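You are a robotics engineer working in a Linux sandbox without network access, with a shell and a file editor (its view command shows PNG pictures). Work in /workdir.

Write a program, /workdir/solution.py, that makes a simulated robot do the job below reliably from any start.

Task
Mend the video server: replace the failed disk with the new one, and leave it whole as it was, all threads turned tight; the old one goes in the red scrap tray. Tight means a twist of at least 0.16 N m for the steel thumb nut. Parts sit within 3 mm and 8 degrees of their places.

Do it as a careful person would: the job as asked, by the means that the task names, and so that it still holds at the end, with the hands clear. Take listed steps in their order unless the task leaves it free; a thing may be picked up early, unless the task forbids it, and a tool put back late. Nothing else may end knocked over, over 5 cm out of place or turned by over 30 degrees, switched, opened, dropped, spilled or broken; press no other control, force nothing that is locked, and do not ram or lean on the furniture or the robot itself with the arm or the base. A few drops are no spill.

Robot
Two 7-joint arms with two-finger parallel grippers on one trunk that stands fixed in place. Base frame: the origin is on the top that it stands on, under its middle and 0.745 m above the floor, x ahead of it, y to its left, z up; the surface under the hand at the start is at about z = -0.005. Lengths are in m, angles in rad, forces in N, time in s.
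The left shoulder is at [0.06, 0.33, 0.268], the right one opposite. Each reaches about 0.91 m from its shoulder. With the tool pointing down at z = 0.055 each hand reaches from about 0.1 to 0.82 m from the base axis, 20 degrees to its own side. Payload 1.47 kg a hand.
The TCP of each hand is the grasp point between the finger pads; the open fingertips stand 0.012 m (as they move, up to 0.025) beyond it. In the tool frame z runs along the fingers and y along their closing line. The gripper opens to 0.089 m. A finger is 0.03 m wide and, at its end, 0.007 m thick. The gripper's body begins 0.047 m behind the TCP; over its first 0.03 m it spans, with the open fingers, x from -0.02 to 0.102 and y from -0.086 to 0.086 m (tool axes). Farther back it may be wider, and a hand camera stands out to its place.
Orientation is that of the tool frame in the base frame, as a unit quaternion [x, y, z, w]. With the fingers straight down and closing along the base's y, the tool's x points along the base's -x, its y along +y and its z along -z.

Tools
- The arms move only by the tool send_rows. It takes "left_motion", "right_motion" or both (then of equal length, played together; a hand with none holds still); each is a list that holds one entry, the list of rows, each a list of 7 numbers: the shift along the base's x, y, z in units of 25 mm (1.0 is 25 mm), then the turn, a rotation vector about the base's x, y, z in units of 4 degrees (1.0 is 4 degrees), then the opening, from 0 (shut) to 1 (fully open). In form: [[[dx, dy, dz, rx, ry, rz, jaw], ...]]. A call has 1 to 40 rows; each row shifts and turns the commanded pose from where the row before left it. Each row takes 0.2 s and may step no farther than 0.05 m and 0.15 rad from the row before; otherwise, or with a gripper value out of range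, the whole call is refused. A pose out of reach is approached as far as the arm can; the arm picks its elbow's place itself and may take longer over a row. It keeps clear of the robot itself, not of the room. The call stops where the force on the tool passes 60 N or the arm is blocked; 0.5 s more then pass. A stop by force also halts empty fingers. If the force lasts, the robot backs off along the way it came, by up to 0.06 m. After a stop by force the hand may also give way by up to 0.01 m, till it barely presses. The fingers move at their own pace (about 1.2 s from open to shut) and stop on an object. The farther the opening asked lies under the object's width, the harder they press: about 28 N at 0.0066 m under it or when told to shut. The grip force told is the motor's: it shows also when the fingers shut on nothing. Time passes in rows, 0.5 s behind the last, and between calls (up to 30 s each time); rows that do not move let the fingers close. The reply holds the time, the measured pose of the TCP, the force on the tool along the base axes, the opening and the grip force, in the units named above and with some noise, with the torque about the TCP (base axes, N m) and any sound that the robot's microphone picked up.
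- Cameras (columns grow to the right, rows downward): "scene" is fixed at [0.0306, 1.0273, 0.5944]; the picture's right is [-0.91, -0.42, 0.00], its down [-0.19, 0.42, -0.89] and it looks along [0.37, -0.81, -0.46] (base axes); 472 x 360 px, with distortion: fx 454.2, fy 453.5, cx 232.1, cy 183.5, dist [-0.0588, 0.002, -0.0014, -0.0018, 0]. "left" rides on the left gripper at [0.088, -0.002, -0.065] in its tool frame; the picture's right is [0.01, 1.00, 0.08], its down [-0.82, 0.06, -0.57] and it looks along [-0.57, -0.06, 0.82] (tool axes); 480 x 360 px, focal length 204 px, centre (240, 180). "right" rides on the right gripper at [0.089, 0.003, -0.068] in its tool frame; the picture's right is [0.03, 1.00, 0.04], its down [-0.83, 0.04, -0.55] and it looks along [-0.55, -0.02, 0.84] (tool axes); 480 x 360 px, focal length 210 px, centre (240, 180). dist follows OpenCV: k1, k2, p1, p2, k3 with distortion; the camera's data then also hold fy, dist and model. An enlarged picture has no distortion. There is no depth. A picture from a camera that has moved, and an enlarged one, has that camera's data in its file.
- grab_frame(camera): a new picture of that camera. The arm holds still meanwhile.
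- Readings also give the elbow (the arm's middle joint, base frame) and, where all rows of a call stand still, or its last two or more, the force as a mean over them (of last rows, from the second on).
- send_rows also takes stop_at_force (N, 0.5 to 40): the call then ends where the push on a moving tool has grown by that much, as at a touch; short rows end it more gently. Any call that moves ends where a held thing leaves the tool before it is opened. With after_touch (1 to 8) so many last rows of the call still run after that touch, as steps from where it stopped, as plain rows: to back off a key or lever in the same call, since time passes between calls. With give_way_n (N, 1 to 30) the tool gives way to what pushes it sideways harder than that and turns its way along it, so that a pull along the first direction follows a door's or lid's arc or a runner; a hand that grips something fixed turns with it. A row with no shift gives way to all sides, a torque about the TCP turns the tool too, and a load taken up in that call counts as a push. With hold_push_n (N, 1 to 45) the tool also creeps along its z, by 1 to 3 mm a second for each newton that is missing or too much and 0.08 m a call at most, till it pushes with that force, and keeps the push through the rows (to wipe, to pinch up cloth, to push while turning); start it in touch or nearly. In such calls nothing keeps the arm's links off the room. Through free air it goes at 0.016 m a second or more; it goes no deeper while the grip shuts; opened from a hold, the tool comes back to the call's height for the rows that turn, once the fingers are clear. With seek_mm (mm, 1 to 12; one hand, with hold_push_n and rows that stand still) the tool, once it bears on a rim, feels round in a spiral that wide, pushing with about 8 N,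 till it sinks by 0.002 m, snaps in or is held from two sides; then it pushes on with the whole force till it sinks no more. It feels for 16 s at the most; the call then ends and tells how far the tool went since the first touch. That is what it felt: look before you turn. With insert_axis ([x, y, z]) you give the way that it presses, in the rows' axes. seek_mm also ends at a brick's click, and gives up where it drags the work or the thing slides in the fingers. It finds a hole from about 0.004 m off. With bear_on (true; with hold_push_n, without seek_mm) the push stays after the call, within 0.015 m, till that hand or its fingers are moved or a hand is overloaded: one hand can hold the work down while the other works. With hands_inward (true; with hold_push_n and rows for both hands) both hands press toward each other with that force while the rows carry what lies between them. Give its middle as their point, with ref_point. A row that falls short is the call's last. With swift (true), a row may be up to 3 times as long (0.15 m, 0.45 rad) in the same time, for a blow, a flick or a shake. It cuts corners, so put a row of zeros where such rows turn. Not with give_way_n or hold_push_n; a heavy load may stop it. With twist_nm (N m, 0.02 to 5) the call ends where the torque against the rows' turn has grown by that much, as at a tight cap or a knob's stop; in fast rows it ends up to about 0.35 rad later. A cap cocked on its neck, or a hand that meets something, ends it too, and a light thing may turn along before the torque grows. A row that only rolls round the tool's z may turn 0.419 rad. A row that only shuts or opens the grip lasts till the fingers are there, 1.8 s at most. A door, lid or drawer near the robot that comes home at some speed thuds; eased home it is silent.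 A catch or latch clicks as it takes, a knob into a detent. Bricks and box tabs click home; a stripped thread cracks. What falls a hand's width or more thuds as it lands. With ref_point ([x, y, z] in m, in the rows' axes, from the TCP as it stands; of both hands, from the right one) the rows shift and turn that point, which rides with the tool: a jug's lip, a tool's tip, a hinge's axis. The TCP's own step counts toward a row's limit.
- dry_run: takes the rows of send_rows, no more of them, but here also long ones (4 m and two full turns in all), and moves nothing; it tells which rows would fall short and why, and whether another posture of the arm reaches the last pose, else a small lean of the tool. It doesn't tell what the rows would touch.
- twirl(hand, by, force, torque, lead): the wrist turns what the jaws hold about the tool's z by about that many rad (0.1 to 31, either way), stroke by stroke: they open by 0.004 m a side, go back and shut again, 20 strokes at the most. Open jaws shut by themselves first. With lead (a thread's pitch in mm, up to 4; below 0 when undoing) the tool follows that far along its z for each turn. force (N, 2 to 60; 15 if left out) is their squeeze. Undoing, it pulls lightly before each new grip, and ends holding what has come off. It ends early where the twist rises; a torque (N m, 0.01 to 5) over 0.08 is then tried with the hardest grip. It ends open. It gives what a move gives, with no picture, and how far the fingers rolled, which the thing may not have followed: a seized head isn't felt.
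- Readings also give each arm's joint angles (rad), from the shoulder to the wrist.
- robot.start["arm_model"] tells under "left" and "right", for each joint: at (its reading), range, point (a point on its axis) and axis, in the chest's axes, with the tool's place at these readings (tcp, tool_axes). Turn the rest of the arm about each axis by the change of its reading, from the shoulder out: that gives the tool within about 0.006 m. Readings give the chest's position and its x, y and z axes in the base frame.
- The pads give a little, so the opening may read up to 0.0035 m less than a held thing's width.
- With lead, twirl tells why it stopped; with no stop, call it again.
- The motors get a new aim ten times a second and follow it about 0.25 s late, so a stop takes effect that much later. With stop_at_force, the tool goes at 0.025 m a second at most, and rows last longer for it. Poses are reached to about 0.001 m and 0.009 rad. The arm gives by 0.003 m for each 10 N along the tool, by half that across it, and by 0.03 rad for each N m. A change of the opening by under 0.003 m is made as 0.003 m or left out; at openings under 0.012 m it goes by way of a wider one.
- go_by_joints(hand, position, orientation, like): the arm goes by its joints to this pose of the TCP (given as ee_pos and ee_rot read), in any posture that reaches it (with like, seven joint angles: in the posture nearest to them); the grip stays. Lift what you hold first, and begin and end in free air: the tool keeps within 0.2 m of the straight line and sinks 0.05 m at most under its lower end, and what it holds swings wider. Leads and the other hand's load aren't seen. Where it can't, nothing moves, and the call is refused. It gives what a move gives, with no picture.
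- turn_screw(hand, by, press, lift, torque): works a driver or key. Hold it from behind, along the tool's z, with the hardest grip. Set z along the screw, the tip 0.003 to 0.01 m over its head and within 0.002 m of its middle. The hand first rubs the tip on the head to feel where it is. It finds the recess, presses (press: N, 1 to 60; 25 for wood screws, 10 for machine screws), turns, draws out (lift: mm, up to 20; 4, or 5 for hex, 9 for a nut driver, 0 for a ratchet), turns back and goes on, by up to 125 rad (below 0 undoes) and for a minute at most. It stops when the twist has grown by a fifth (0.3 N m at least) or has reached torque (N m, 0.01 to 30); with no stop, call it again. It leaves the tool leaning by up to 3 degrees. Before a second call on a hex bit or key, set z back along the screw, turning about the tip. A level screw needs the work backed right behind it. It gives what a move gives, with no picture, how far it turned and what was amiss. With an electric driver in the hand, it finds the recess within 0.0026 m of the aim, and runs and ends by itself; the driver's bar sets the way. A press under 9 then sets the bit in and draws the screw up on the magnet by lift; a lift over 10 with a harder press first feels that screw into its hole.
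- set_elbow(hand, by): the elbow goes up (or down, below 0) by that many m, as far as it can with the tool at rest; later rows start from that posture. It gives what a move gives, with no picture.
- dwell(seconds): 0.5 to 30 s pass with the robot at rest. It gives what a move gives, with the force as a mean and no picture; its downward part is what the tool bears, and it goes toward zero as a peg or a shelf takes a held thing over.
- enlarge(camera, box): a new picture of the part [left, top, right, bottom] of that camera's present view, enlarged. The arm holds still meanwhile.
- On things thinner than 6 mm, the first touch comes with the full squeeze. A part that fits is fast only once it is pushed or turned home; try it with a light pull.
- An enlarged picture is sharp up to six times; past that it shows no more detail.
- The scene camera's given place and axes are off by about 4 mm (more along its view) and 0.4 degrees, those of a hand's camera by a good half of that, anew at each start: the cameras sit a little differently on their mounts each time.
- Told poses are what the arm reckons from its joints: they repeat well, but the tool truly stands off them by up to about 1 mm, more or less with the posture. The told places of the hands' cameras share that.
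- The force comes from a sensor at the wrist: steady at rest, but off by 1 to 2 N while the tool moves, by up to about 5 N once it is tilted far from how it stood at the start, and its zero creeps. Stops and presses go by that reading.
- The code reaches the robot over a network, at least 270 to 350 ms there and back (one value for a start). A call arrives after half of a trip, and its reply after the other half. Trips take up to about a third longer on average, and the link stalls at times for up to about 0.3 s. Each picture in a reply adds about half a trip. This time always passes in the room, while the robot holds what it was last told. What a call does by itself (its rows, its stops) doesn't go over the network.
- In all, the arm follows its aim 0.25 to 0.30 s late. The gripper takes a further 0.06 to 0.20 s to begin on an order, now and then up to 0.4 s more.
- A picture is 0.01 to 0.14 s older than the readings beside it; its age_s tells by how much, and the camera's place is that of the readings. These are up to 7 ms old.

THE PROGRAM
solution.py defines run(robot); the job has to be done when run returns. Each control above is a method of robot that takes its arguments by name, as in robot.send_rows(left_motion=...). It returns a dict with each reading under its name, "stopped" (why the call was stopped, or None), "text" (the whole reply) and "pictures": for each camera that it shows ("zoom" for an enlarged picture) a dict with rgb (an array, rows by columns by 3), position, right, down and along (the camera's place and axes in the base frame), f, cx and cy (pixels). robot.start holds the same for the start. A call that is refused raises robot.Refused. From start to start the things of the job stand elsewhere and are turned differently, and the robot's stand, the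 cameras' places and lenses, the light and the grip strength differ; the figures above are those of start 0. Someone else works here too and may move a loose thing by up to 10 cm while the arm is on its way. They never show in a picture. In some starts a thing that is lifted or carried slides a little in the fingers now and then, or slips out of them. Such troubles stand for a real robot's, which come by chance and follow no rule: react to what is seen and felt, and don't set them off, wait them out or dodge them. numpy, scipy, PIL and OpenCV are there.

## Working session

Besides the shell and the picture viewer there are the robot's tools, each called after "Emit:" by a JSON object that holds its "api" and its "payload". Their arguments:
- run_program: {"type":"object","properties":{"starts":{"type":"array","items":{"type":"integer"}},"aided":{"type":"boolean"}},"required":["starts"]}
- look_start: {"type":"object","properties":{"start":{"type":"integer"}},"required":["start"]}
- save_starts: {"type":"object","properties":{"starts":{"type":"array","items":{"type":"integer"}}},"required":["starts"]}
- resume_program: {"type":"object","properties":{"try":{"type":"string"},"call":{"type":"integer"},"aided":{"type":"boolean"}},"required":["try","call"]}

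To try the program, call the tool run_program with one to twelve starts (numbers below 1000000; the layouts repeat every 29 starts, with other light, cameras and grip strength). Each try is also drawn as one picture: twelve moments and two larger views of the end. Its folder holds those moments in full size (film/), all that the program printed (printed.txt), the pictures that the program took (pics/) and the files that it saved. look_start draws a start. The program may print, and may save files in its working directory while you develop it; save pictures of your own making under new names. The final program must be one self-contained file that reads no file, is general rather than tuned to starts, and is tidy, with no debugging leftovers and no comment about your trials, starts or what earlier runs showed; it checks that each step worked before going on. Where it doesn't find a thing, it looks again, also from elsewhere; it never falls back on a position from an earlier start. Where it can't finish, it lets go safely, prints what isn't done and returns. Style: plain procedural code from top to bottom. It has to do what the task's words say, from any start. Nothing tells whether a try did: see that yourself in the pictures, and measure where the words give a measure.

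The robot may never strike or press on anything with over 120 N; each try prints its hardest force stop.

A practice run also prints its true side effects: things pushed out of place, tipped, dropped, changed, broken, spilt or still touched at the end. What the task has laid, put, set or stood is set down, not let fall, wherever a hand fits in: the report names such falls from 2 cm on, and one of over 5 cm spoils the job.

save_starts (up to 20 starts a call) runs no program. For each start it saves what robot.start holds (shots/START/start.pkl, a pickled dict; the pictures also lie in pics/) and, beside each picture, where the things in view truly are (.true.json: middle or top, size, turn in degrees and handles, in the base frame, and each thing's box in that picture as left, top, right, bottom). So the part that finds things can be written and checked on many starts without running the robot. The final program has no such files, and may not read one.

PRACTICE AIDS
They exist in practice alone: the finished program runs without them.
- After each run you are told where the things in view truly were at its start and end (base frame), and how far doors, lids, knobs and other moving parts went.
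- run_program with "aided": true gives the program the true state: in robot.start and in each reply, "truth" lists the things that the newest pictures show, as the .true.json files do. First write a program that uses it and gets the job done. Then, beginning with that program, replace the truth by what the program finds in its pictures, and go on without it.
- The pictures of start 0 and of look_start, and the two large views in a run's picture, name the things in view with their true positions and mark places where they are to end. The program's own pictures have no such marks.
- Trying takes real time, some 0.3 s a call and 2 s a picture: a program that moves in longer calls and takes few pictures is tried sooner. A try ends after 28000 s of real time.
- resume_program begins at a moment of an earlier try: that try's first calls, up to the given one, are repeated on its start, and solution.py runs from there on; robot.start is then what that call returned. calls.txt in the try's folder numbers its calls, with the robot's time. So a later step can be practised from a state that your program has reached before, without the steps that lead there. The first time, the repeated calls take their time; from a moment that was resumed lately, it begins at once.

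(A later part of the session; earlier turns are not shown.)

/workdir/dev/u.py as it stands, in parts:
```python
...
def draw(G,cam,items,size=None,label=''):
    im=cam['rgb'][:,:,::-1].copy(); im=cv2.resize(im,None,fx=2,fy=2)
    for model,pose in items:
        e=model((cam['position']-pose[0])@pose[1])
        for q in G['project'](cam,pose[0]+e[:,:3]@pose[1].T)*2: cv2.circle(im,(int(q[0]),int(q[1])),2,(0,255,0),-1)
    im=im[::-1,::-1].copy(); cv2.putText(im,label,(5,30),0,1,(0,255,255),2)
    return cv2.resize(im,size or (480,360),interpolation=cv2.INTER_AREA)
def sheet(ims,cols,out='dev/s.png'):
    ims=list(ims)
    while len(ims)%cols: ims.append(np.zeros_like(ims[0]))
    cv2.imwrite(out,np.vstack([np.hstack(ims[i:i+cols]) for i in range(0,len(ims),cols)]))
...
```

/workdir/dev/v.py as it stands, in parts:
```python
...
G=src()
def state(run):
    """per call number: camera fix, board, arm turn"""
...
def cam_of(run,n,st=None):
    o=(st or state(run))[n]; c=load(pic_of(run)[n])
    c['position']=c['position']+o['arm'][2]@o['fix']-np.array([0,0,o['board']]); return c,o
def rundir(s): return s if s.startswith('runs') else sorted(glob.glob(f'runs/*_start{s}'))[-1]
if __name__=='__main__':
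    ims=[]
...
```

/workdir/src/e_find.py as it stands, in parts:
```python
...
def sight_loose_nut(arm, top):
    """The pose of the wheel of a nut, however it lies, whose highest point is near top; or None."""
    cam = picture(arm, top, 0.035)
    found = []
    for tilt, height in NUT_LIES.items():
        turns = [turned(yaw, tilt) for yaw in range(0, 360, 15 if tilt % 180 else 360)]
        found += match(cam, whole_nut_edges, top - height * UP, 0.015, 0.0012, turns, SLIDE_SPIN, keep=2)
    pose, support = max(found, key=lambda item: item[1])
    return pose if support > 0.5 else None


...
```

View /workdir/dev/s.png

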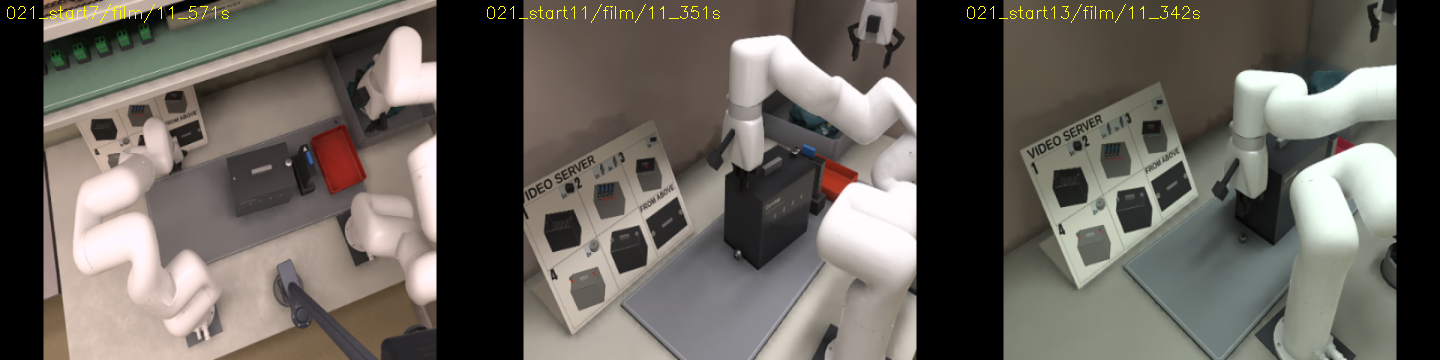

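```bash
cd /workdir && cat > dev/n.py <<'E'
# zoomed nut looks of some runs: is the true nut in them, and how do they fit
import sys; sys.path.insert(0,'dev')
from v import *
import warnings; warnings.simplefilter('ignore')
def looks(run):
    st=state(run); out=[]; last=[]
    for n,o in sorted(st.items()):
        T=[(np.array(eval(t[t.index('['):t.index(']')+1]))-[0,0,o['board']],int(t.split()[-1])) for t in o['truth'] if 'nut' in t]
        if o['fits'] and o['fits'][0][0]=='whole_nut_edges':
            f=o['fits'][0]; top=f[1][0]-f[3]+[0,0,0.0055]
            hit=[t for t in T if np.linalg.norm(t[0]-top)<0.025]
            out.append((run,n,top,hit[0] if hit else None,[x[2][0] for x in o['fits']],st))
    return out
if __name__=='__main__':
    L=[x for r in sorted(glob.glob(sys.argv[1])) for x in looks(r)]
    pos=[x for x in L if x[3] is not None]; neg=sorted((x for x in L if x[3] is None),key=lambda x:-max(x[4]))
    for x in pos: print('T',x[0][9:],x[1],x[3][1],np.array(x[4]))
    print('false',len(neg),[float(max(x[4])) for x in neg[:20]])
    show=pos[::max(1,len(pos)//8)][:8]+neg[:8:2]; ims=[]
    for run,n,top,hit,s,st in show:
        c,o=cam_of(run,n,st); f=max(o['fits'],key=lambda f:f[2][0])
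        q=G['project'](c,f[1][0]); im=draw(G,c,[(G['whole_nut_edges'],f[1])],size=(960,720))[::-1,::-1]
        k=960/c['rgb'].shape[1]; r=int(0.024*c['f']/((f[1][0]-c['position'])@c['along'])*k)
        im=cv2.getRectSubPix(im.copy(),(2*r,2*r),(float(q[0]*k),float(q[1]*k))); im=cv2.resize(im,(240,240),interpolation=cv2.INTER_AREA)[::-1,::-1].copy()
        cv2.putText(im,f"{run[14:]}:{n} {max(s):.2f}",(4,16),0,0.5,(0,255,255),1); ims.append(im)
    sheet(ims,6)
E
python3 dev/n.py 'runs/021*'
```

```text
T start11 54 0 [0.76 0.57 0.32 0.56]
T start11 61 0 [0.65 0.42 0.21 0.44]
T start11 75 90 [0.28 0.35 0.49 0.21]
T start11 95 90 [0.28 0.4  0.48 0.22]
T start11 114 90 [0.29 0.38 0.5  0.25]
T start11 135 90 [0.3  0.38 0.51 0.27]
T start11 145 90 [0.27 0.34 0.5  0.22]
T start13 59 0 [0.71 0.5  0.25 0.55]
T start13 66 0 [0.59 0.41 0.25 0.36]
T start13 80 0 [0.68 0.48 0.3  0.51]
T start13 90 0 [0.69 0.49 0.29 0.53]
T start13 104 0 [0.69 0.48 0.31 0.53]
T start13 126 0 [0.7  0.48 0.31 0.53]
T start18 56 0 [0.75 0.45 0.24 0.54]
T start18 63 0 [0.57 0.35 0.28 0.34]
T start18 80 0 [0.21 0.32 0.35 0.36]
T start18 86 180 [0.58 0.5  0.52 0.73]
T start18 93 180 [0.42 0.3  0.28 0.56]
T start18 106 90 [0.28 0.33 0.33 0.17]
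T start18 119 90 [0.25 0.36 0.3  0.2 ]
T start18 135 90 [0.28 0.27 0.36 0.18]
T start18 150 90 [0.24 0.29 0.34 0.19]
T start18 164 90 [0.27 0.25 0.34 0.19]
T start7 56 0 [0.65 0.5  0.31 0.51]
T start7 63 0 [0.6  0.4  0.26 0.37]
T start7 77 90 [0.18 0.21 0.41 0.21]
T start7 99 90 [0.2  0.25 0.38 0.16]
T start7 111 90 [0.27 0.33 0.55 0.29]
T start7 118 90 [0.15 0.23 0.49 0.22]
T start7 122 90 [0.25 0.3  0.54 0.24]
T start7 129 90 [0.18 0.24 0.52 0.23]
T start7 139 90 [0.27 0.31 0.52 0.27]
T start7 146 90 [0.19 0.19 0.49 0.21]
T start7 150 90 [0.28 0.32 0.56 0.27]
T start7 157 90 [0.2  0.21 0.51 0.22]
T start7 167 90 [0.24 0.33 0.53 0.25]
T start7 174 90 [0.19 0.19 0.48 0.22]
T start7 178 90 [0.25 0.31 0.52 0.27]
T start7 185 90 [0.17 0.22 0.52 0.24]
T start7 195 90 [0.27 0.32 0.54 0.26]
T start7 202 90 [0.19 0.2  0.49 0.25]
T start7 206 90 [0.26 0.32 0.55 0.28]
T start7 213 90 [0.17 0.24 0.49 0.21]
T start7 217 90 [0.29 0.34 0.53 0.28]
T start7 224 90 [0.17 0.2  0.53 0.23]
false 78 [0.56, 0.55, 0.54, 0.52, 0.51, 0.51, 0.51, 0.51, 0.5, 0.5, 0.5, 0.49, 0.49, 0.48, 0.48, 0.48, 0.48, 0.48, 0.48, 0.47]
```

View /workdir/dev/s.png

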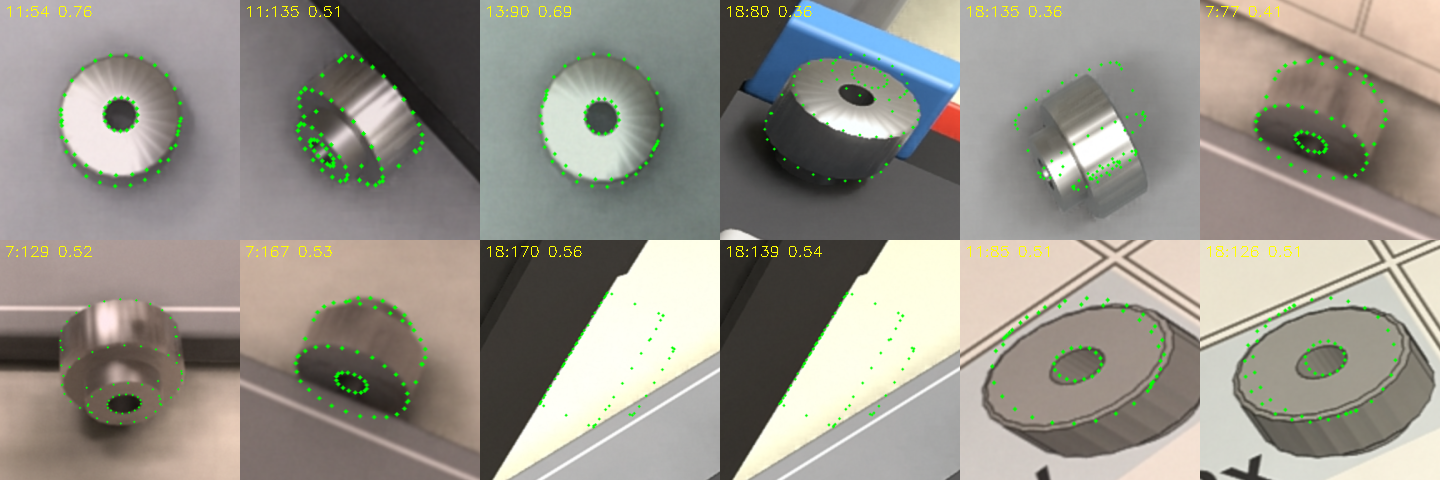

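```bash
cd /workdir && ls && wc -l src/*.py && cat src/a_head.py src/b_geom.py src/c_vision.py
```

```text
dev
log.txt
old
pics
runs
shots
solution.py
src
start0
   67 src/a_head.py
   49 src/b_geom.py
  207 src/c_vision.py
  228 src/d_arm.py
  175 src/e_find.py
  359 src/f_task.py
 1085 total
"""Replace the failed disk of the video server.

The left hand works the two thumb nuts and the lid, the right hand swaps the disks.
Parts are found by fitting their edges to the hand cameras' pictures, levels by touch.
Every step begins by looking at how things are, so one that went wrong can be done again.
Lengths are in m, angles in degrees, forces in N. A pose is (position, rotation matrix).
"""
from functools import partial
from types import SimpleNamespace

import cv2
import numpy as np
from scipy.spatial.transform import Rotation

LEFT, RIGHT = "left", "right"
UP, UPRIGHT = np.array([0.0, 0.0, 1.0]), np.eye(3)
TRIES = 5

# Robot
SHOULDER = {LEFT: np.array([0.06, 0.33, 0.268]), RIGHT: np.array([0.06, -0.33, 0.268])}
TOOL_DOWN = np.diag([-1.0, 1.0, -1.0])
JAW_OPEN = 0.089
TIP = 0.0245            # fingertips beyond the TCP, jaws less than half open
SWING = 125.0           # of the wrist, either way from the middle of its range
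SWING_LIMIT = 155.0
TABLE = -0.005          # in the base frame, until the true level is felt
NEAREST = 0.335         # x from which a hand works freely in front of its shoulder
HAND_OUTLINE = [(x, y, 0.0) for x in (-0.11, -0.04, 0.035) for y in (-0.07, 0.0, 0.07)]
FINGER_OUTLINE = [(x, y, 0.0) for x in (-0.015, 0.0, 0.015) for y in (-0.03, -0.018, 0.018, 0.03)]

# Server: x runs from its front to its back, y along its studs
LID_SIZE = (0.135, 0.212, 0.003)
HANDLE_SIZE = (0.014, 0.069, 0.021)
LID_LEVEL = 0.188       # top of the closed lid over the board
BOARD_THICK = 0.010
STUD_Y = 0.094
STUD_HIGH = 0.011       # over the closed lid
BAY_Y = (0.054, 0.018, -0.018, -0.054)
DISK_SUNK = 0.0285      # top face of a seated disk under the top of the closed lid
TRAY_FLOOR, TRAY_RIM = 0.004, 0.034

# Disk: its arrow points along -x
DISK_SIZE = (0.104, 0.026, 0.147)
TAB_SIZE = (0.039, 0.012, 0.022)
ARROW = [(-0.0458, 0.0, 0.0), (-0.0312, -0.0073, 0.0), (-0.0312, 0.0073, 0.0)]
RED, BLUE = 1, -1       # the tabs of a failed and of a sound disk

# Thumb nut: a knurled wheel on a narrower collar
NUT_RADIUS, NUT_HIGH, WHEEL_HIGH = 0.0118, 0.016, 0.011
BORE_RADIUS, COLLAR_RADIUS = 0.0033, 0.007
PITCH = 0.001
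THREAD = 0.006          # travel from the start of the thread to the seat
NUT_SEATED = LID_LEVEL + NUT_HIGH
TIGHT = 0.16            # N m
NUT_LIES = {0: 0.0055, 45: 0.0124, 90: 0.012, 180: 0.0105}  # tilt at rest: highest point over the wheel's middle

# Heights of the TCP; levels count from the top of the board under the server
NUT_GRIP = 0.013        # over a nut's top
LID_GRIP = 0.029        # over the lid's top
DISK_GRIP = 0.028       # over a disk's top face
CLEAR = 0.255           # passes over the closed server
OVERLOOK = 0.365        # gives the hand's camera a wide view
HIGH = 0.39             # passes over the open server with a disk

# Freedoms of a fit, as rows of (shift, spin)
SLIDE, SHIFT, FREE = np.eye(6)[:2], np.eye(6)[:3], np.eye(6)
SLIDE_SPIN, SHIFT_SPIN = np.eye(6)[[0, 1, 5]], np.eye(6)[[0, 1, 2, 5]]

# Freedoms of a fit, as rows of (shift, spin)
SLIDE, SHIFT, FREE = np.eye(6)[:2], np.eye(6)[:3], np.eye(6)
SLIDE_SPIN, SHIFT_SPIN = np.eye(6)[[0, 1, 5]], np.eye(6)[[0, 1, 2, 5]]


# ---------------------------------------------------------------- geometry

def unit(vectors):
    return vectors / (np.linalg.norm(vectors, axis=-1, keepdims=True) + 1e-12)


def wrap(angle, period=360.0):
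    return (angle + period / 2) % period - period / 2


def turned(yaw, pitch=0.0, roll=0.0):
    return Rotation.from_euler("ZYX", [yaw, pitch, roll], degrees=True).as_matrix()


def angles_of(turn):
    return Rotation.from_matrix(turn).as_euler("ZYX", degrees=True)


def tilt_of(turn):
    return np.degrees(np.arccos(np.clip(turn[2, 2], -1, 1)))


def heading(vector):
    return np.degrees(np.arctan2(vector[1], vector[0]))


def at_level(point, z):
    return np.array([point[0], point[1], z])


def apart(a, b):
    """Distance seen from above."""
    return np.hypot(a[0] - b[0], a[1] - b[1])


def point_of(pose, x=0.0, y=0.0, z=0.0):
    return pose[0] + pose[1] @ (x, y, z)


def unless_moved(known, seen):
    """Keep a pose that was measured from close by, unless a rougher look clearly differs."""
    angle = np.degrees(Rotation.from_matrix(seen[1] @ known[1].T).magnitude())
    return seen if np.linalg.norm(seen[0] - known[0]) > 0.003 or angle > 1.5 else known


# ---------------------------------------------------------------- edge models
# A model gives, for an eye in the part's own frame, rows of (point, direction) on its visible edges.

def line_edges(start, end, count):
    start, end = np.array(start, float), np.array(end, float)
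    points = start + np.linspace(0.08, 0.92, count)[:, None] * (end - start)
    return np.hstack([points, np.tile(unit(end - start), (count, 1))])


def ring_edges(centre, radius, count, middle=0.0, span=2 * np.pi):
    angle = middle + ((np.arange(count) + 0.5) / count - 0.5) * span
    cos, sin, nil = np.cos(angle), np.sin(angle), np.zeros(count)
    return np.hstack([centre + radius * np.c_[cos, sin, nil], np.c_[-sin, cos, nil]])


def box_edges(size, top, eye, gap):
    half = np.array(size) / 2
    centre = np.array([0.0, 0.0, top - half[2]])
    parts = []
    for i, j, k in ((0, 1, 2), (1, 2, 0), (2, 0, 1)):
        for side_j in (-1, 1):
            for side_k in (-1, 1):
                seen = side_j * (eye - centre)[j] > half[j] or side_k * (eye - centre)[k] > half[k]
                if seen and size[i] > gap:
                    middle, reach = centre.copy(), np.zeros(3)
                    middle[[j, k]] += side_j * half[j], side_k * half[k]
                    reach[i] = half[i]
                    parts.append(line_edges(middle - reach, middle + reach, int(size[i] / gap) + 1))
    return np.vstack(parts)


def flank_edges(radius, low, high, eye, count):
    side = radius * unit(np.cross(UP, eye))
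    return np.vstack([line_edges(s + low * UP, s + high * UP, count) for s in (side, -side)])


def bore_edges(eye):
    return ring_edges(0.0, BORE_RADIUS, 20)


def nut_top_edges(eye):
    return np.vstack([ring_edges(0.0, NUT_RADIUS, 28), bore_edges(eye)])


def whole_nut_edges(eye):
    """About the middle of the wheel, without the edges that the nut itself hides."""
    top, foot = WHEEL_HIGH / 2, WHEEL_HIGH / 2 - NUT_HIGH
    rings = ((top, NUT_RADIUS, 24), (-top, NUT_RADIUS, 24), (foot, COLLAR_RADIUS, 16),
             (top, BORE_RADIUS, 16), (foot, BORE_RADIUS, 16))
    edges = np.vstack([ring_edges(z * UP, radius, count) for z, radius, count in rings]
                      + [flank_edges(NUT_RADIUS, -top, top, eye, 3), flank_edges(COLLAR_RADIUS, foot, -top, eye, 2)])
    x, y, z = (edges[:, None, :3] + np.arange(0.001, 0.025, 0.001)[:, None] * unit(eye)).transpose(2, 0, 1)
    inside = (np.hypot(x, y) < 0.98 * np.where(z > -top, NUT_RADIUS, COLLAR_RADIUS)) & (foot < z) & (z < top)
    return edges[~inside.any(axis=1)]


def far_nut_edges(eye):
    """From afar a nut is a round spot, however it lies."""
    facing = turned(heading(eye), np.degrees(np.arccos(unit(eye)[2])))
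    return (ring_edges(0.0, NUT_RADIUS, 20).reshape(-1, 3) @ facing.T).reshape(-1, 6)


def stud_edges(eye):
    toward = np.arctan2(eye[1], eye[0])
    return np.vstack([ring_edges(0.0, 0.0019, 10),
                      flank_edges(0.003, -0.010, -0.002, eye, 8),
                      ring_edges(-0.0015 * UP, 0.003, 8, toward + np.pi, np.pi)])


def lid_edges(eye):
    parts = [box_edges(LID_SIZE[:2] + (0.0,), 0.0, eye, 0.012), box_edges(HANDLE_SIZE, HANDLE_SIZE[2], eye, 0.008)]
    return np.vstack(parts + [ring_edges(np.array([0.0, y, 0.0]), 0.0041, 12) for y in (STUD_Y, -STUD_Y)])


def closed_server_edges(eye):
    parts = [box_edges(LID_SIZE[:2] + (0.0,), 0.0, eye, 0.012), box_edges(HANDLE_SIZE, HANDLE_SIZE[2], eye, 0.012)]
    return np.vstack(parts + [ring_edges(np.array([0.0, y, NUT_HIGH]), NUT_RADIUS, 10) for y in (STUD_Y, -STUD_Y)])


def arrow_edges(eye):
    return np.vstack([line_edges(ARROW[i - 1], ARROW[i], 8) for i in range(3)])


def disk_top_edges(eye):
    return np.vstack([box_edges(DISK_SIZE[:2] + (0.0,), 0.0, eye, 0.008),
                      box_edges(TAB_SIZE, TAB_SIZE[2], eye, 0.008), arrow_edges(eye)])


def held_disk_edges(eye):
    edges = np.vstack([box_edges(DISK_SIZE, 0.0, eye, 0.002), box_edges(TAB_SIZE, TAB_SIZE[2], eye, 0.004)])
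    upright = np.abs(edges[:, 5]) > 0.5
    return edges[(np.sign(eye[0]) * edges[:, 0] > 0.019) & (~upright | (np.arange(len(edges)) % 4 == 0))]


def open_server_edges(eye, bays):
    disks = [disk_top_edges(eye - (0, y, -DISK_SUNK)) + (0, y, -DISK_SUNK, 0, 0, 0) for y in bays]
    return np.vstack([box_edges(LID_SIZE[:2] + (0.0,), -LID_SIZE[2], eye, 0.008)] + [disk[::2] for disk in disks])


def make_part(name, model, radius, period, least, freedoms):
    """A part is sought at all turns within its period, and counts as seen from the least support on."""
    return SimpleNamespace(name=name, model=model, radius=radius, period=period, least=least, freedoms=freedoms)


def open_server_part(bays):
    return make_part("server", partial(open_server_edges, bays=bays), 0.125, 180, 0.53, SLIDE_SPIN)


CLOSED_SERVER = make_part("server", closed_server_edges, 0.125, 180, 0.48, SLIDE_SPIN)
OPEN_SERVER = open_server_part(BAY_Y)
SEATED_LID = make_part("server", lid_edges, 0.125, 180, 0.5, SLIDE_SPIN)
LOOSE_LID = make_part("lid", lid_edges, 0.125, 180, 0.5, FREE)
DISK = make_part("disk", disk_top_edges, 0.055, 360, 0.5, SLIDE_SPIN)
HELD_DISK = make_part("disk", held_disk_edges, 0.09, 180, 0.55, FREE)
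NUT = make_part("nut", nut_top_edges, NUT_RADIUS, 0, 0.5, SHIFT)
HELD_NUT = make_part("nut", bore_edges, 0.006, 0, 0.6, SLIDE)
STUD = make_part("stud", stud_edges, 0.008, 0, 0.5, SLIDE)


# ---------------------------------------------------------------- pictures

def camera_axes(cam):
    return np.array([cam["right"], cam["down"], cam["along"]])


def project(cam, points):
    local = (points - cam["position"]) @ camera_axes(cam).T
    return local[..., :2] / np.maximum(local[..., 2:], 1e-3) * cam["f"] + (cam["cx"], cam["cy"])


def edge_field(cam, blur):
    """Per pixel: the doubled direction of the colour gradient as (cos, sin), and its strength."""
    fields = cam.setdefault("fields", {})
    if blur not in fields:
        smooth = cv2.GaussianBlur(16 * np.sqrt(cam["rgb"].astype(np.float32) + 8), (0, 0), blur)
        gx = cv2.Sobel(smooth, cv2.CV_32F, 1, 0, scale=blur / 8)
        gy = cv2.Sobel(smooth, cv2.CV_32F, 0, 1, scale=blur / 8)
        xx, yy, xy = (gx * gx).mean(2), (gy * gy).mean(2), (gx * gy).mean(2)
        power = xx + yy + 1e-6
        fields[blur] = np.dstack([(xx - yy) / power, 2 * xy / power, np.sqrt(power)])
    return fields[blur]


def edge_response(field, u, v, du, dv):
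    """How well the picture's edges at (u, v) run along (du, dv), from -1 to 1, and how strong they are."""
    got = cv2.remap(field, (u - 0.5).astype(np.float32), (v - 0.5).astype(np.float32), cv2.INTER_LINEAR)
    agree = ((dv * dv - du * du) * got[..., 0] - 2 * du * dv * got[..., 1]) / (du * du + dv * dv + 1e-9)
    return agree, got[..., 2]


def edge_scores(cam, model, spots, turn, blur):
    """The support, from -1 to 1, for the model standing at each of the spots."""
    edges = model((cam["position"] - spots.mean(0)) @ turn)
    axes = camera_axes(cam)
    points = (axes @ turn @ edges[:, :3].T).astype(np.float32)
    along = (axes @ turn @ edges[:, 3:].T).astype(np.float32)
    origins = ((spots - cam["position"]) @ axes.T).astype(np.float32)
    scores = []
    for part in np.array_split(origins, len(origins) // 1000 + 1):
        depth = np.maximum(part[:, 2:] + points[2], 1e-3)
        x, y = (part[:, :1] + points[0]) / depth, (part[:, 1:2] + points[1]) / depth
        agree, strength = edge_response(edge_field(cam, blur), x * cam["f"] + cam["cx"], y * cam["f"] + cam["cy"],
                                        along[0] - x * along[2], along[1] - y * along[2])
        scores.append((agree * strength / (strength + 2.0)).mean(1))
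    return np.concatenate(scores)


def refine(cam, model, pose, freedoms, span):
    """Pull the model onto the edges within about span pixels. Gives the pose and its support."""
    position, turn = pose
    taps = np.linspace(-2.5, 2.5, 31)
    window = np.exp(-taps ** 2 / 2)
    for width in np.geomspace(max(span, 1.2), 1.2, 10):
        edges = model((cam["position"] - position) @ turn)
        arms = edges[:, :3] @ turn.T
        at = project(cam, position + arms)
        along = unit(project(cam, position + arms + 1e-4 * edges[:, 3:] @ turn.T) - at)
        normal = np.c_[-along[:, 1], along[:, 0]]
        agree, strength = edge_response(edge_field(cam, 1.0), at[:, :1] + normal[:, :1] * taps * width,
                                        at[:, 1:] + normal[:, 1:] * taps * width, along[:, :1], along[:, 1:])
        mass = window * (strength * np.clip(agree, 0, 1) ** 2) ** 2
        contrast = np.sqrt(mass.sum(1) / window.sum())
        weight = contrast / (contrast + 2.0)
        slopes = [((project(cam, position + arms + 1e-5 * (f[:3] + np.cross(f[3:], arms))) - at) * normal).sum(1)
                  for f in freedoms]
        rows = 1e5 * np.array(slopes) * weight
        gaps = weight * width * (mass @ taps) / (mass.sum(1) + 1e-6)
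        change = np.linalg.solve(rows @ rows.T + 0.25 * np.eye(len(freedoms)), rows @ gaps) @ freedoms
        position, turn = position + change[:3], Rotation.from_rotvec(change[3:]).as_matrix() @ turn
    return (position, turn), edge_scores(cam, model, position[None], turn, 1.0)[0]


def match(cam, model, centre, reach, spacing, turns, freedoms, keep=4):
    """Search a level square about centre. Gives the refined best places as (pose, support), best first."""
    grid = np.arange(-round(reach / spacing), round(reach / spacing) + 1) * spacing
    spots = centre + np.array([(x, y, 0.0) for x in grid for y in grid])
    pixels = cam["f"] * spacing / np.linalg.norm(centre - cam["position"])
    blur = float(np.clip(round(0.6 * pixels), 1, 5))
    scores = np.array([edge_scores(cam, model, spots, turn, blur) for turn in turns])
    found = []
    for _ in range(keep):
        which, where = np.unravel_index(np.argmax(scores), scores.shape)
        found.append(refine(cam, model, (spots[where], turns[which]), freedoms, 1.5 * blur))
        scores[max(which - 3, 0):which + 4, np.linalg.norm(spots - spots[where], axis=1) < 3.5 * spacing] = -1
    return sorted(found, key=lambda item: -item[1])
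```

```bash
cd /workdir && cat src/d_arm.py src/e_find.py
```

```text
# ---------------------------------------------------------------- arms
# An arm's turn is that of its hand: x away from the camera, y the closing line, z toward the wrist.
# Its aim (commanded) and its place (measured) are (x, y, z, yaw, pitch, roll).
# A thing that it holds keeps, as its spot, where the TCP had it last.

class Trouble(Exception):
    """A step did not work."""


def make_arm(robot, name):
    arm = SimpleNamespace(robot=robot, name=name, side=1 if name == LEFT else -1, jaw=JAW_OPEN, holds=None,
                          board=TABLE + BOARD_THICK, camera_fix=np.zeros(3))
    read(arm, robot.start)
    arm.aim = arm.place.copy()
    cam = robot.start["pictures"][name]
    arm.mount = dict(cam, position=(cam["position"] - arm.board * UP - arm.position) @ arm.turn,
                     **{axis: cam[axis] @ arm.turn for axis in ("right", "down", "along")})
    return arm


def read(arm, reply):
    arm.position = reply[arm.name + "_ee_pos"] - arm.board * UP
    arm.turn = Rotation.from_quat(reply[arm.name + "_ee_rot"]).as_matrix() @ TOOL_DOWN
    arm.place = np.r_[arm.position, angles_of(arm.turn)]
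    yaw = yaw_for(arm, arm.position, arm.side * np.degrees(reply[arm.name + "_joint angles"][6]))
    arm.place[3] = yaw + wrap(arm.place[3] - yaw)
    arm.force = np.array(reply[arm.name + "_wrist_force"])
    arm.width = reply[arm.name + "_grip_width"]
    arm.stopped, arm.text = reply["stopped"], reply["text"]


def yaw_for(arm, spot, wrist):
    """The hand's yaw at a spot with the wrist so far from the middle of its range."""
    return heading(spot - SHOULDER[arm.name]) + 180 + wrist


def wrist_angle(arm, spot, yaw):
    return wrap(yaw - yaw_for(arm, spot, 0))


def easy_yaw(arm, spot, yaw):
    return yaw_for(arm, spot, np.clip(wrist_angle(arm, spot, yaw), -SWING, SWING))


def step(jaw, shift=(0, 0, 0), yaw=0):
    return [*shift, yaw, 0, 0, jaw]


def play(arm, steps, **options):
    """Run steps of 0.2 s, each a change of the aim and an opening of the jaws."""
    steps = np.array(steps, float)
    aims = np.cumsum(np.vstack([arm.aim, steps[:, :6]]), axis=0)
    turns = Rotation.from_euler("ZYX", aims[:, 3:], degrees=True)
    spins = (turns[1:] * turns[:-1].inv()).as_rotvec(degrees=True)
    rows = np.c_[np.diff(aims[:, :3].round(4), axis=0) / 0.025, spins / 4, steps[:, 6] / JAW_OPEN]
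    for part in np.array_split(rows, np.ceil(len(rows) / 40)):
        read(arm, arm.robot.send_rows(**{arm.name + "_motion": [part.tolist()]}, **options))
        if arm.stopped:
            break
    cut_short = steps[:, :6].any(axis=0) & bool(arm.stopped)
    arm.aim, arm.jaw = np.where(cut_short, arm.place, aims[-1]), steps[-1, 6]
    if arm.holds:
        arm.holds.spot = arm.position
        if arm.width < 0.005 or "left the tool" in arm.text:
            lost, arm.holds = arm.holds, None
            raise Trouble(f"the {lost.name} slipped out of the fingers")


def move(arm, position, angles=None, jaw=None, speed=0.2):
    """Go straight to a pose through free air, turning the way that the wrist's range allows."""
    goal = np.r_[position, arm.aim[3:] if angles is None else angles]
    if angles is not None:
        goal[3] = yaw_for(arm, position, wrist_angle(arm, position, goal[3]))
    stride = 0.2 * (min(speed, 0.12) if arm.holds else speed)
    for _ in range(3):
        change = goal - arm.aim
        count = int(max(np.linalg.norm(change[:3]) / stride, np.abs(change[3:]).sum() / 8)) + 1
        play(arm, [[*change / count, arm.jaw if jaw is None else jaw]] * count)
        error = arm.place - arm.aim
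        astray = np.abs(error) > (0.0015, 0.0015, 0.0015, 1.5, 1.5, 1.5)
        arm.aim += np.where(astray, error, 0.2 * error * (1, 1, 1, 1, 0, 0))
        if arm.stopped:
            break
        if not astray.any():
            return
    raise Trouble(f"the {arm.name} hand did not get where it was sent")


def set_jaw(arm, jaw):
    play(arm, [step(jaw)])


def rise(arm, level):
    if level > arm.aim[2] + 0.002:
        move(arm, at_level(arm.aim, level), speed=0.15)


def lower(arm, level, beyond=0.0, force=5.0):
    """Go down to a level, and slowly at most so far beyond it. Tells whether the hand met something."""
    way = max(arm.aim[2] - level + beyond, 0.001)
    slow = min(way, beyond + 0.004)
    steps = []
    for length, most in ((way - slow, 0.02), (slow, 0.0015)):
        count = int(np.ceil(length / most))
        steps += [step(arm.jaw, -length / count * UP) for _ in range(count)]
    play(arm, steps, stop_at_force=force)
    return bool(arm.stopped)


def travel(arm, position, yaw, jaw=None, lean=(0, 0)):
    """Go to a spot, over the top of the server if it is not close by, and feel the way down to it."""
    if apart(position, arm.position) > 0.03 or abs(wrap(yaw - arm.aim[3])) > 20:
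        rise(arm, CLEAR)
    level = min(arm.aim[2], CLEAR)
    sinks = position[2] < level - 0.003
    move(arm, at_level(position, level) if sinks else position, (yaw, *lean), jaw)
    if jaw is not None and abs(arm.width - jaw) > 0.002:
        set_jaw(arm, jaw)
    if sinks and lower(arm, position[2]):
        raise Trouble(f"the {arm.name} hand met something on its way down")


def land(arm, level, doubt, force=4.0):
    """Go down until the hand or its load bears lightly. Tells whether the TCP is then within doubt of the level."""
    if not lower(arm, level + doubt, 2 * doubt + 0.0005 * force + 0.003, force):
        return False
    play(arm, [step(arm.jaw, -0.0015 * UP)])
    return abs(arm.position[2] - level) < doubt


def feel_level(arm, spot, yaw, doubt):
    """Touch a surface with the shut fingers. Gives its true level."""
    above = spot + (TIP + doubt + 0.008) * UP
    travel(arm, above, yaw, 0)
    if not land(arm, spot[2] + TIP, doubt, force=3.0):
        raise Trouble("the fingers did not feel a surface where it should be")
    felt = arm.position[2] - TIP
    rise(arm, felt + 0.045)
    return felt


def grasp(arm, thing, spot, yaw, lean=(0, 0)):
    travel(arm, spot, yaw, thing.opening, lean)
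    arm.tare, arm.taken_at = arm.force, arm.aim.copy()
    set_jaw(arm, 0)
    if abs(arm.width - thing.width) > 0.002:
        set_jaw(arm, thing.opening)
        raise Trouble(f"the fingers did not close on the {thing.name}")
    arm.holds = thing


def let_go(arm):
    thing, arm.holds = arm.holds, None
    set_jaw(arm, thing.opening)


def set_down(arm, spot, yaw, lean=(0, 0)):
    travel(arm, at_level(spot, max(arm.aim[2], CLEAR)), yaw, lean=lean)
    if not land(arm, spot[2], 0.013):
        raise Trouble(f"the {arm.holds.name} did not come to stand where it should")
    let_go(arm)


def lifts_free(arm, height, force):
    count = round(height / 0.0015)
    play(arm, [step(0, height / count * UP)] * count, stop_at_force=force)
    return not arm.stopped


def sideways_ease(arm):
    """The shift that takes most of the sideways push off the hand."""
    return 0.0002 * at_level(arm.force - arm.tare, 0)


def load_on(arm):
    return abs(arm.force[2] - arm.tare[2])


def strain(arm, way, limit, sound):
    """Pull (way 1) or push (way -1) straight, harder and harder. Tells whether the thing gave before the limit."""
    start = arm.position[2]
    for _ in range(16):
        play(arm, [step(0, sideways_ease(arm) + way * 0.003 * UP)])
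        moved = abs(arm.position[2] - start) > 0.008
        gave = sound in arm.text or (moved and load_on(arm) < 17)
        if gave or moved or load_on(arm) > limit:
            break
    if way < 0 or not gave:
        play(arm, [step(0, (arm.position - arm.aim[:3]) / 3)] * 3)
    return gave


def bring(arm, held, goal):
    """Move the hand so that the thing now at the pose held comes to the pose goal."""
    swing = goal[1] @ held[1].T
    move(arm, goal[0] + swing @ (arm.position - held[0]), angles_of(swing @ arm.turn), speed=0.05)


def back_off(arm):
    """Put what the hand holds back where it was taken, and lift the hand clear."""
    if arm.holds and apart(arm.position, arm.taken_at) > 0.01:
        rise(arm, arm.holds.carried_at)
        move(arm, at_level(arm.taken_at, arm.aim[2]), arm.taken_at[3:])
    if arm.holds:
        lower(arm, arm.taken_at[2], force=8.0)
        let_go(arm)
    rise(arm, CLEAR)


def picture(arm, centre=None, radius=np.inf):
    """A picture from the hand's camera, enlarged to the ball about centre if that is given."""
    size = np.array(arm.mount["rgb"].shape[1::-1])
    local = np.zeros(3) if centre is None else (centre - arm.position) @ arm.turn - arm.camera_fix
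    depth = max((local - arm.mount["position"]) @ arm.mount["along"], 1e-3)
    share = max(2 * arm.mount["f"] * radius / depth / size[1], 1 / 6)
    if share < 0.9:
        half = share * size / 2
        middle = np.clip(project(arm.mount, local), half, size - half)
        box = [int(round(value)) for value in (*(middle - half), *(middle + half))]
        cam = arm.robot.enlarge(camera=arm.name, box=box)["pictures"]["zoom"]
    else:
        cam = arm.robot.grab_frame(camera=arm.name)["pictures"][arm.name]
    # The hand settles a little after a move; the camera's place tells where it is now.
    arm.turn = camera_axes(cam).T @ camera_axes(arm.mount)
    arm.position = cam["position"] - arm.board * UP - arm.turn @ arm.mount["position"]
    return dict(cam, position=cam["position"] + arm.turn @ arm.camera_fix - arm.board * UP)


# ---------------------------------------------------------------- finding things

def candidates(cam, part, guess, reach, swing, freedoms):
    """Where a picture shows the part within reach and swing of the guess, as (pose, support), best first."""
    spacing = min(3.5 * np.linalg.norm(guess[0] - cam["position"]) / cam["f"], part.radius / 7)
    turn_step = 1.3 * np.degrees(spacing / part.radius)
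    count = round(min(swing, part.period / 2) / turn_step)
    turns = [turned(turn_step * i) @ guess[1] for i in range(-count, count + 1)]
    return [(pose, support) for pose, support in match(cam, part.model, guess[0], reach, spacing, turns, freedoms)
            if support > part.least and abs(pose[0][2] - guess[0][2]) < 0.03 and tilt_of(pose[1]) < 25]


def sight(arm, part, guess, reach=0.012, swing=6):
    """The part's pose near the guess as seen from where the hand is, or None."""
    found = candidates(picture(arm, guess[0], part.radius + reach), part, guess, reach, swing, part.freedoms)
    return found[0][0] if found else None


def must_sight(arm, part, guess, **options):
    pose = sight(arm, part, guess, **options)
    if pose is None:
        raise Trouble(f"the {part.name} is not to be seen where it should be")
    return pose


def views(arm, around):
    """Pictures of the place about a spot, from one vantage after another, each with the spot it is aimed at."""
    for shift, yaw in (((0, 0, 0), 0), ((0, 0, 0), 180), ((0, 0.12, 0), 0), ((0, -0.12, 0), 0), ((0.1, 0, 0), 180)):
        spot = np.array([np.clip(around[0], NEAREST, NEAREST + 0.1), around[1], OVERLOOK]) + shift
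        travel(arm, spot, easy_yaw(arm, spot, yaw), JAW_OPEN)
        yield picture(arm), spot


def survey(arm, part, around, levels, reach=0.18, suits=lambda cam, pose: True):
    """Look round a spot for a part that rests at one of the levels. Gives its rough pose."""
    freedoms = FREE if part.freedoms is FREE else SHIFT_SPIN
    for cam, centre in views(arm, around):
        found = [(support, level, pose) for level in levels
                 for pose, support in candidates(cam, part, (at_level(centre, level), UPRIGHT), reach, 180, freedoms)
                 if suits(cam, pose)]
        if found:
            _, level, pose = max(found, key=lambda item: item[0])
            return pose if freedoms is FREE else (at_level(pose[0], level), pose[1])
    raise Trouble(f"the {part.name} was not found")


def find(arm, part, guess, view, around=None, levels=(LID_LEVEL,)):
    """Measure a large part from close above, the hand turned by view against it. Look round if it has gone."""
    for _ in range(3):
        yaw = easy_yaw(arm, guess[0], angles_of(guess[1])[0] + view)
        spot = at_level(point_of((guess[0], turned(yaw)), -0.03), max(guess[0][2] + 0.1, CLEAR))
        travel(arm, spot, yaw, JAW_OPEN)
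        pose = sight(arm, part, guess, reach=0.02)
        if pose is not None:
            return pose
        guess = survey(arm, part, guess[0] if around is None else around, levels)
    raise Trouble(f"the {part.name} was not found")


def colour_at(cam, points):
    pixels = (project(cam, points) - 0.5).astype(np.float32)
    return cv2.remap(cam["rgb"], pixels[..., 0], pixels[..., 1], cv2.INTER_LINEAR).astype(float)


def tab_colour(cam, disk):
    """Between BLUE and RED."""
    points = [[point_of(disk, x, y, TAB_SIZE[2]) for x in np.linspace(-0.014, 0.014, 9)] for y in (-0.002, 0, 0.002)]
    red, _, blue = np.median(colour_at(cam, np.array(points)), axis=(0, 1))
    return (red - blue) / (max(red, blue) + 10)


def tray_in(cam, centre, reach):
    """The pose of the red tray within reach of centre, its x along the long side, or None."""
    spacing = 0.003
    grid = np.arange(-reach, reach, spacing)
    offsets = np.dstack([*np.meshgrid(grid, grid), np.zeros((len(grid), len(grid)))])
    red, green, blue = colour_at(cam, at_level(centre, TRAY_RIM) + offsets).transpose(2, 0, 1)
    mask = (red > 1.6 * np.maximum(green, blue) + 10) & (np.linalg.norm(offsets, axis=2) < reach)
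    mask = cv2.morphologyEx(mask.astype(np.uint8), cv2.MORPH_OPEN, np.ones((3, 3)))
    _, labels = cv2.connectedComponents(cv2.dilate(mask, np.ones((9, 9))))
    sizes = np.bincount(labels[mask > 0], minlength=1)
    if sizes.max() * spacing ** 2 < 0.008:
        return None
    corners = cv2.boxPoints(cv2.minAreaRect(offsets[(labels == sizes.argmax()) & (mask > 0)][:, :2].astype(np.float32)))
    short, long = sorted((corners[1] - corners[0], corners[2] - corners[1]), key=np.linalg.norm)
    if not (0.09 < np.linalg.norm(short) < 0.21 and 0.15 < np.linalg.norm(long) < 0.31):
        return None
    return at_level(centre[:2] + corners.mean(0), TRAY_FLOOR), turned(wrap(heading(long), 180))


def find_tray(arm, around):
    for _ in range(3):
        tray = next(filter(None, (tray_in(cam, centre, 0.32) for cam, centre in views(arm, around))), None)
        if tray is None:
            break
        if apart(tray[0], around) < 0.04:
            return tray
        around = tray[0]
    raise Trouble("the red tray was not found")


def find_standing_disk(arm, scene, disk):
    """The rough pose of a disk that stands outside the server."""
    def suits(cam, pose):
        return apart(pose[0], scene.server[0]) > 0.09 and disk.colour * tab_colour(cam, pose) > 0.15

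    return survey(arm, DISK, disk.spot, [DISK_SIZE[2]], 0.11, suits)


def sight_loose_nut(arm, top):
    """The pose of the wheel of a nut, however it lies, whose highest point is near top; or None."""
    cam = picture(arm, top, 0.035)
    found = []
    for tilt, height in NUT_LIES.items():
        turns = [turned(yaw, tilt) for yaw in range(0, 360, 15 if tilt % 180 else 360)]
        found += match(cam, whole_nut_edges, top - height * UP, 0.015, 0.0012, turns, SLIDE_SPIN, keep=2)
    pose, support = max(found, key=lambda item: item[1])
    return pose if support > 0.5 else None


def find_loose_nut(arm, scene, nut):
    """Look closer at each round spot on the bench and on the lid, the likeliest first."""
    others = [other.spot for other in scene.nuts if other is not nut]
    others += [point_of(scene.server, y=y) for y in (STUD_Y, -STUD_Y)]
    for cam, _ in views(arm, nut.spot):
        found = (match(cam, far_nut_edges, at_level(nut.spot, 0.008), 0.35, 0.005, [UPRIGHT], SLIDE, keep=12)
                 + match(cam, far_nut_edges, scene.server[0] + 0.01 * UP, 0.11, 0.003, [UPRIGHT], SLIDE))
        for (spot, _), support in sorted(found, key=lambda item: 3 * apart(item[0][0], nut.spot) - item[1]):
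            if support > 0.3 and all(apart(spot, other) > 0.012 for other in others):
                pose = sight_loose_nut(arm, spot + 0.008 * UP)
                if pose is not None and all(apart(pose[0], other) > 0.012 for other in others):
                    return pose
    raise Trouble(f"the {nut.name} was not found")


def hover(arm, spot, wrist, ahead):
    yaw = yaw_for(arm, spot, wrist)
    travel(arm, at_level(point_of((spot, turned(yaw)), ahead), CLEAR), yaw, 0.05)


def line_of_sight(arm, seen):
    """Gives (across, value) such that across @ point = value on the line from the hand's camera to a pose."""
    ray = unit(seen[0] - arm.position - arm.turn @ (arm.mount["position"] + arm.camera_fix))
    across = np.eye(3) - np.outer(ray, ray)
    return across, across @ seen[0]


def solve(equations, tolerance):
    rows, values = np.vstack([row for row, _ in equations]), np.hstack([value for _, value in equations])
    solved = np.linalg.lstsq(rows, values, rcond=None)[0]
    if np.abs(rows @ solved - values).max() > tolerance:
        raise Trouble("the views of the nut do not agree")
    return solved


def calibrate(arm, scene):
    """Learn how the hand's camera truly sits from several views of one nut, and the true levels by touch."""
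    scene.server = survey(arm, CLOSED_SERVER, scene.server[0], [LID_LEVEL])
    top = point_of(scene.server, 0, arm.side * STUD_Y, NUT_HIGH)
    lines, equations = [], []
    for wrist, ahead in ((SWING, 0), (0, 0), (-SWING, 0.06), (-SWING, 0)):
        hover(arm, top, -arm.side * wrist, ahead)
        across, value = line_of_sight(arm, must_sight(arm, NUT, (top, UPRIGHT), reach=0.024))
        lines.append((across, value))
        equations.append((np.hstack([across, -across @ arm.turn]), value))
    felt = feel_level(arm, solve(lines, 0.012), arm.aim[3], 0.012)
    top, camera_fix = np.split(solve(equations + [(np.eye(6)[2], felt)], 0.001), 2)
    beside = point_of((top, scene.server[1]), 0.03, -arm.side * 0.035, -NUT_HIGH)
    error = feel_level(arm, beside, arm.aim[3], THREAD) - LID_LEVEL
    arm.camera_fix += camera_fix
    arm.board += error
    for levels in (arm.position, arm.place, arm.aim):
        levels[2] -= error
```

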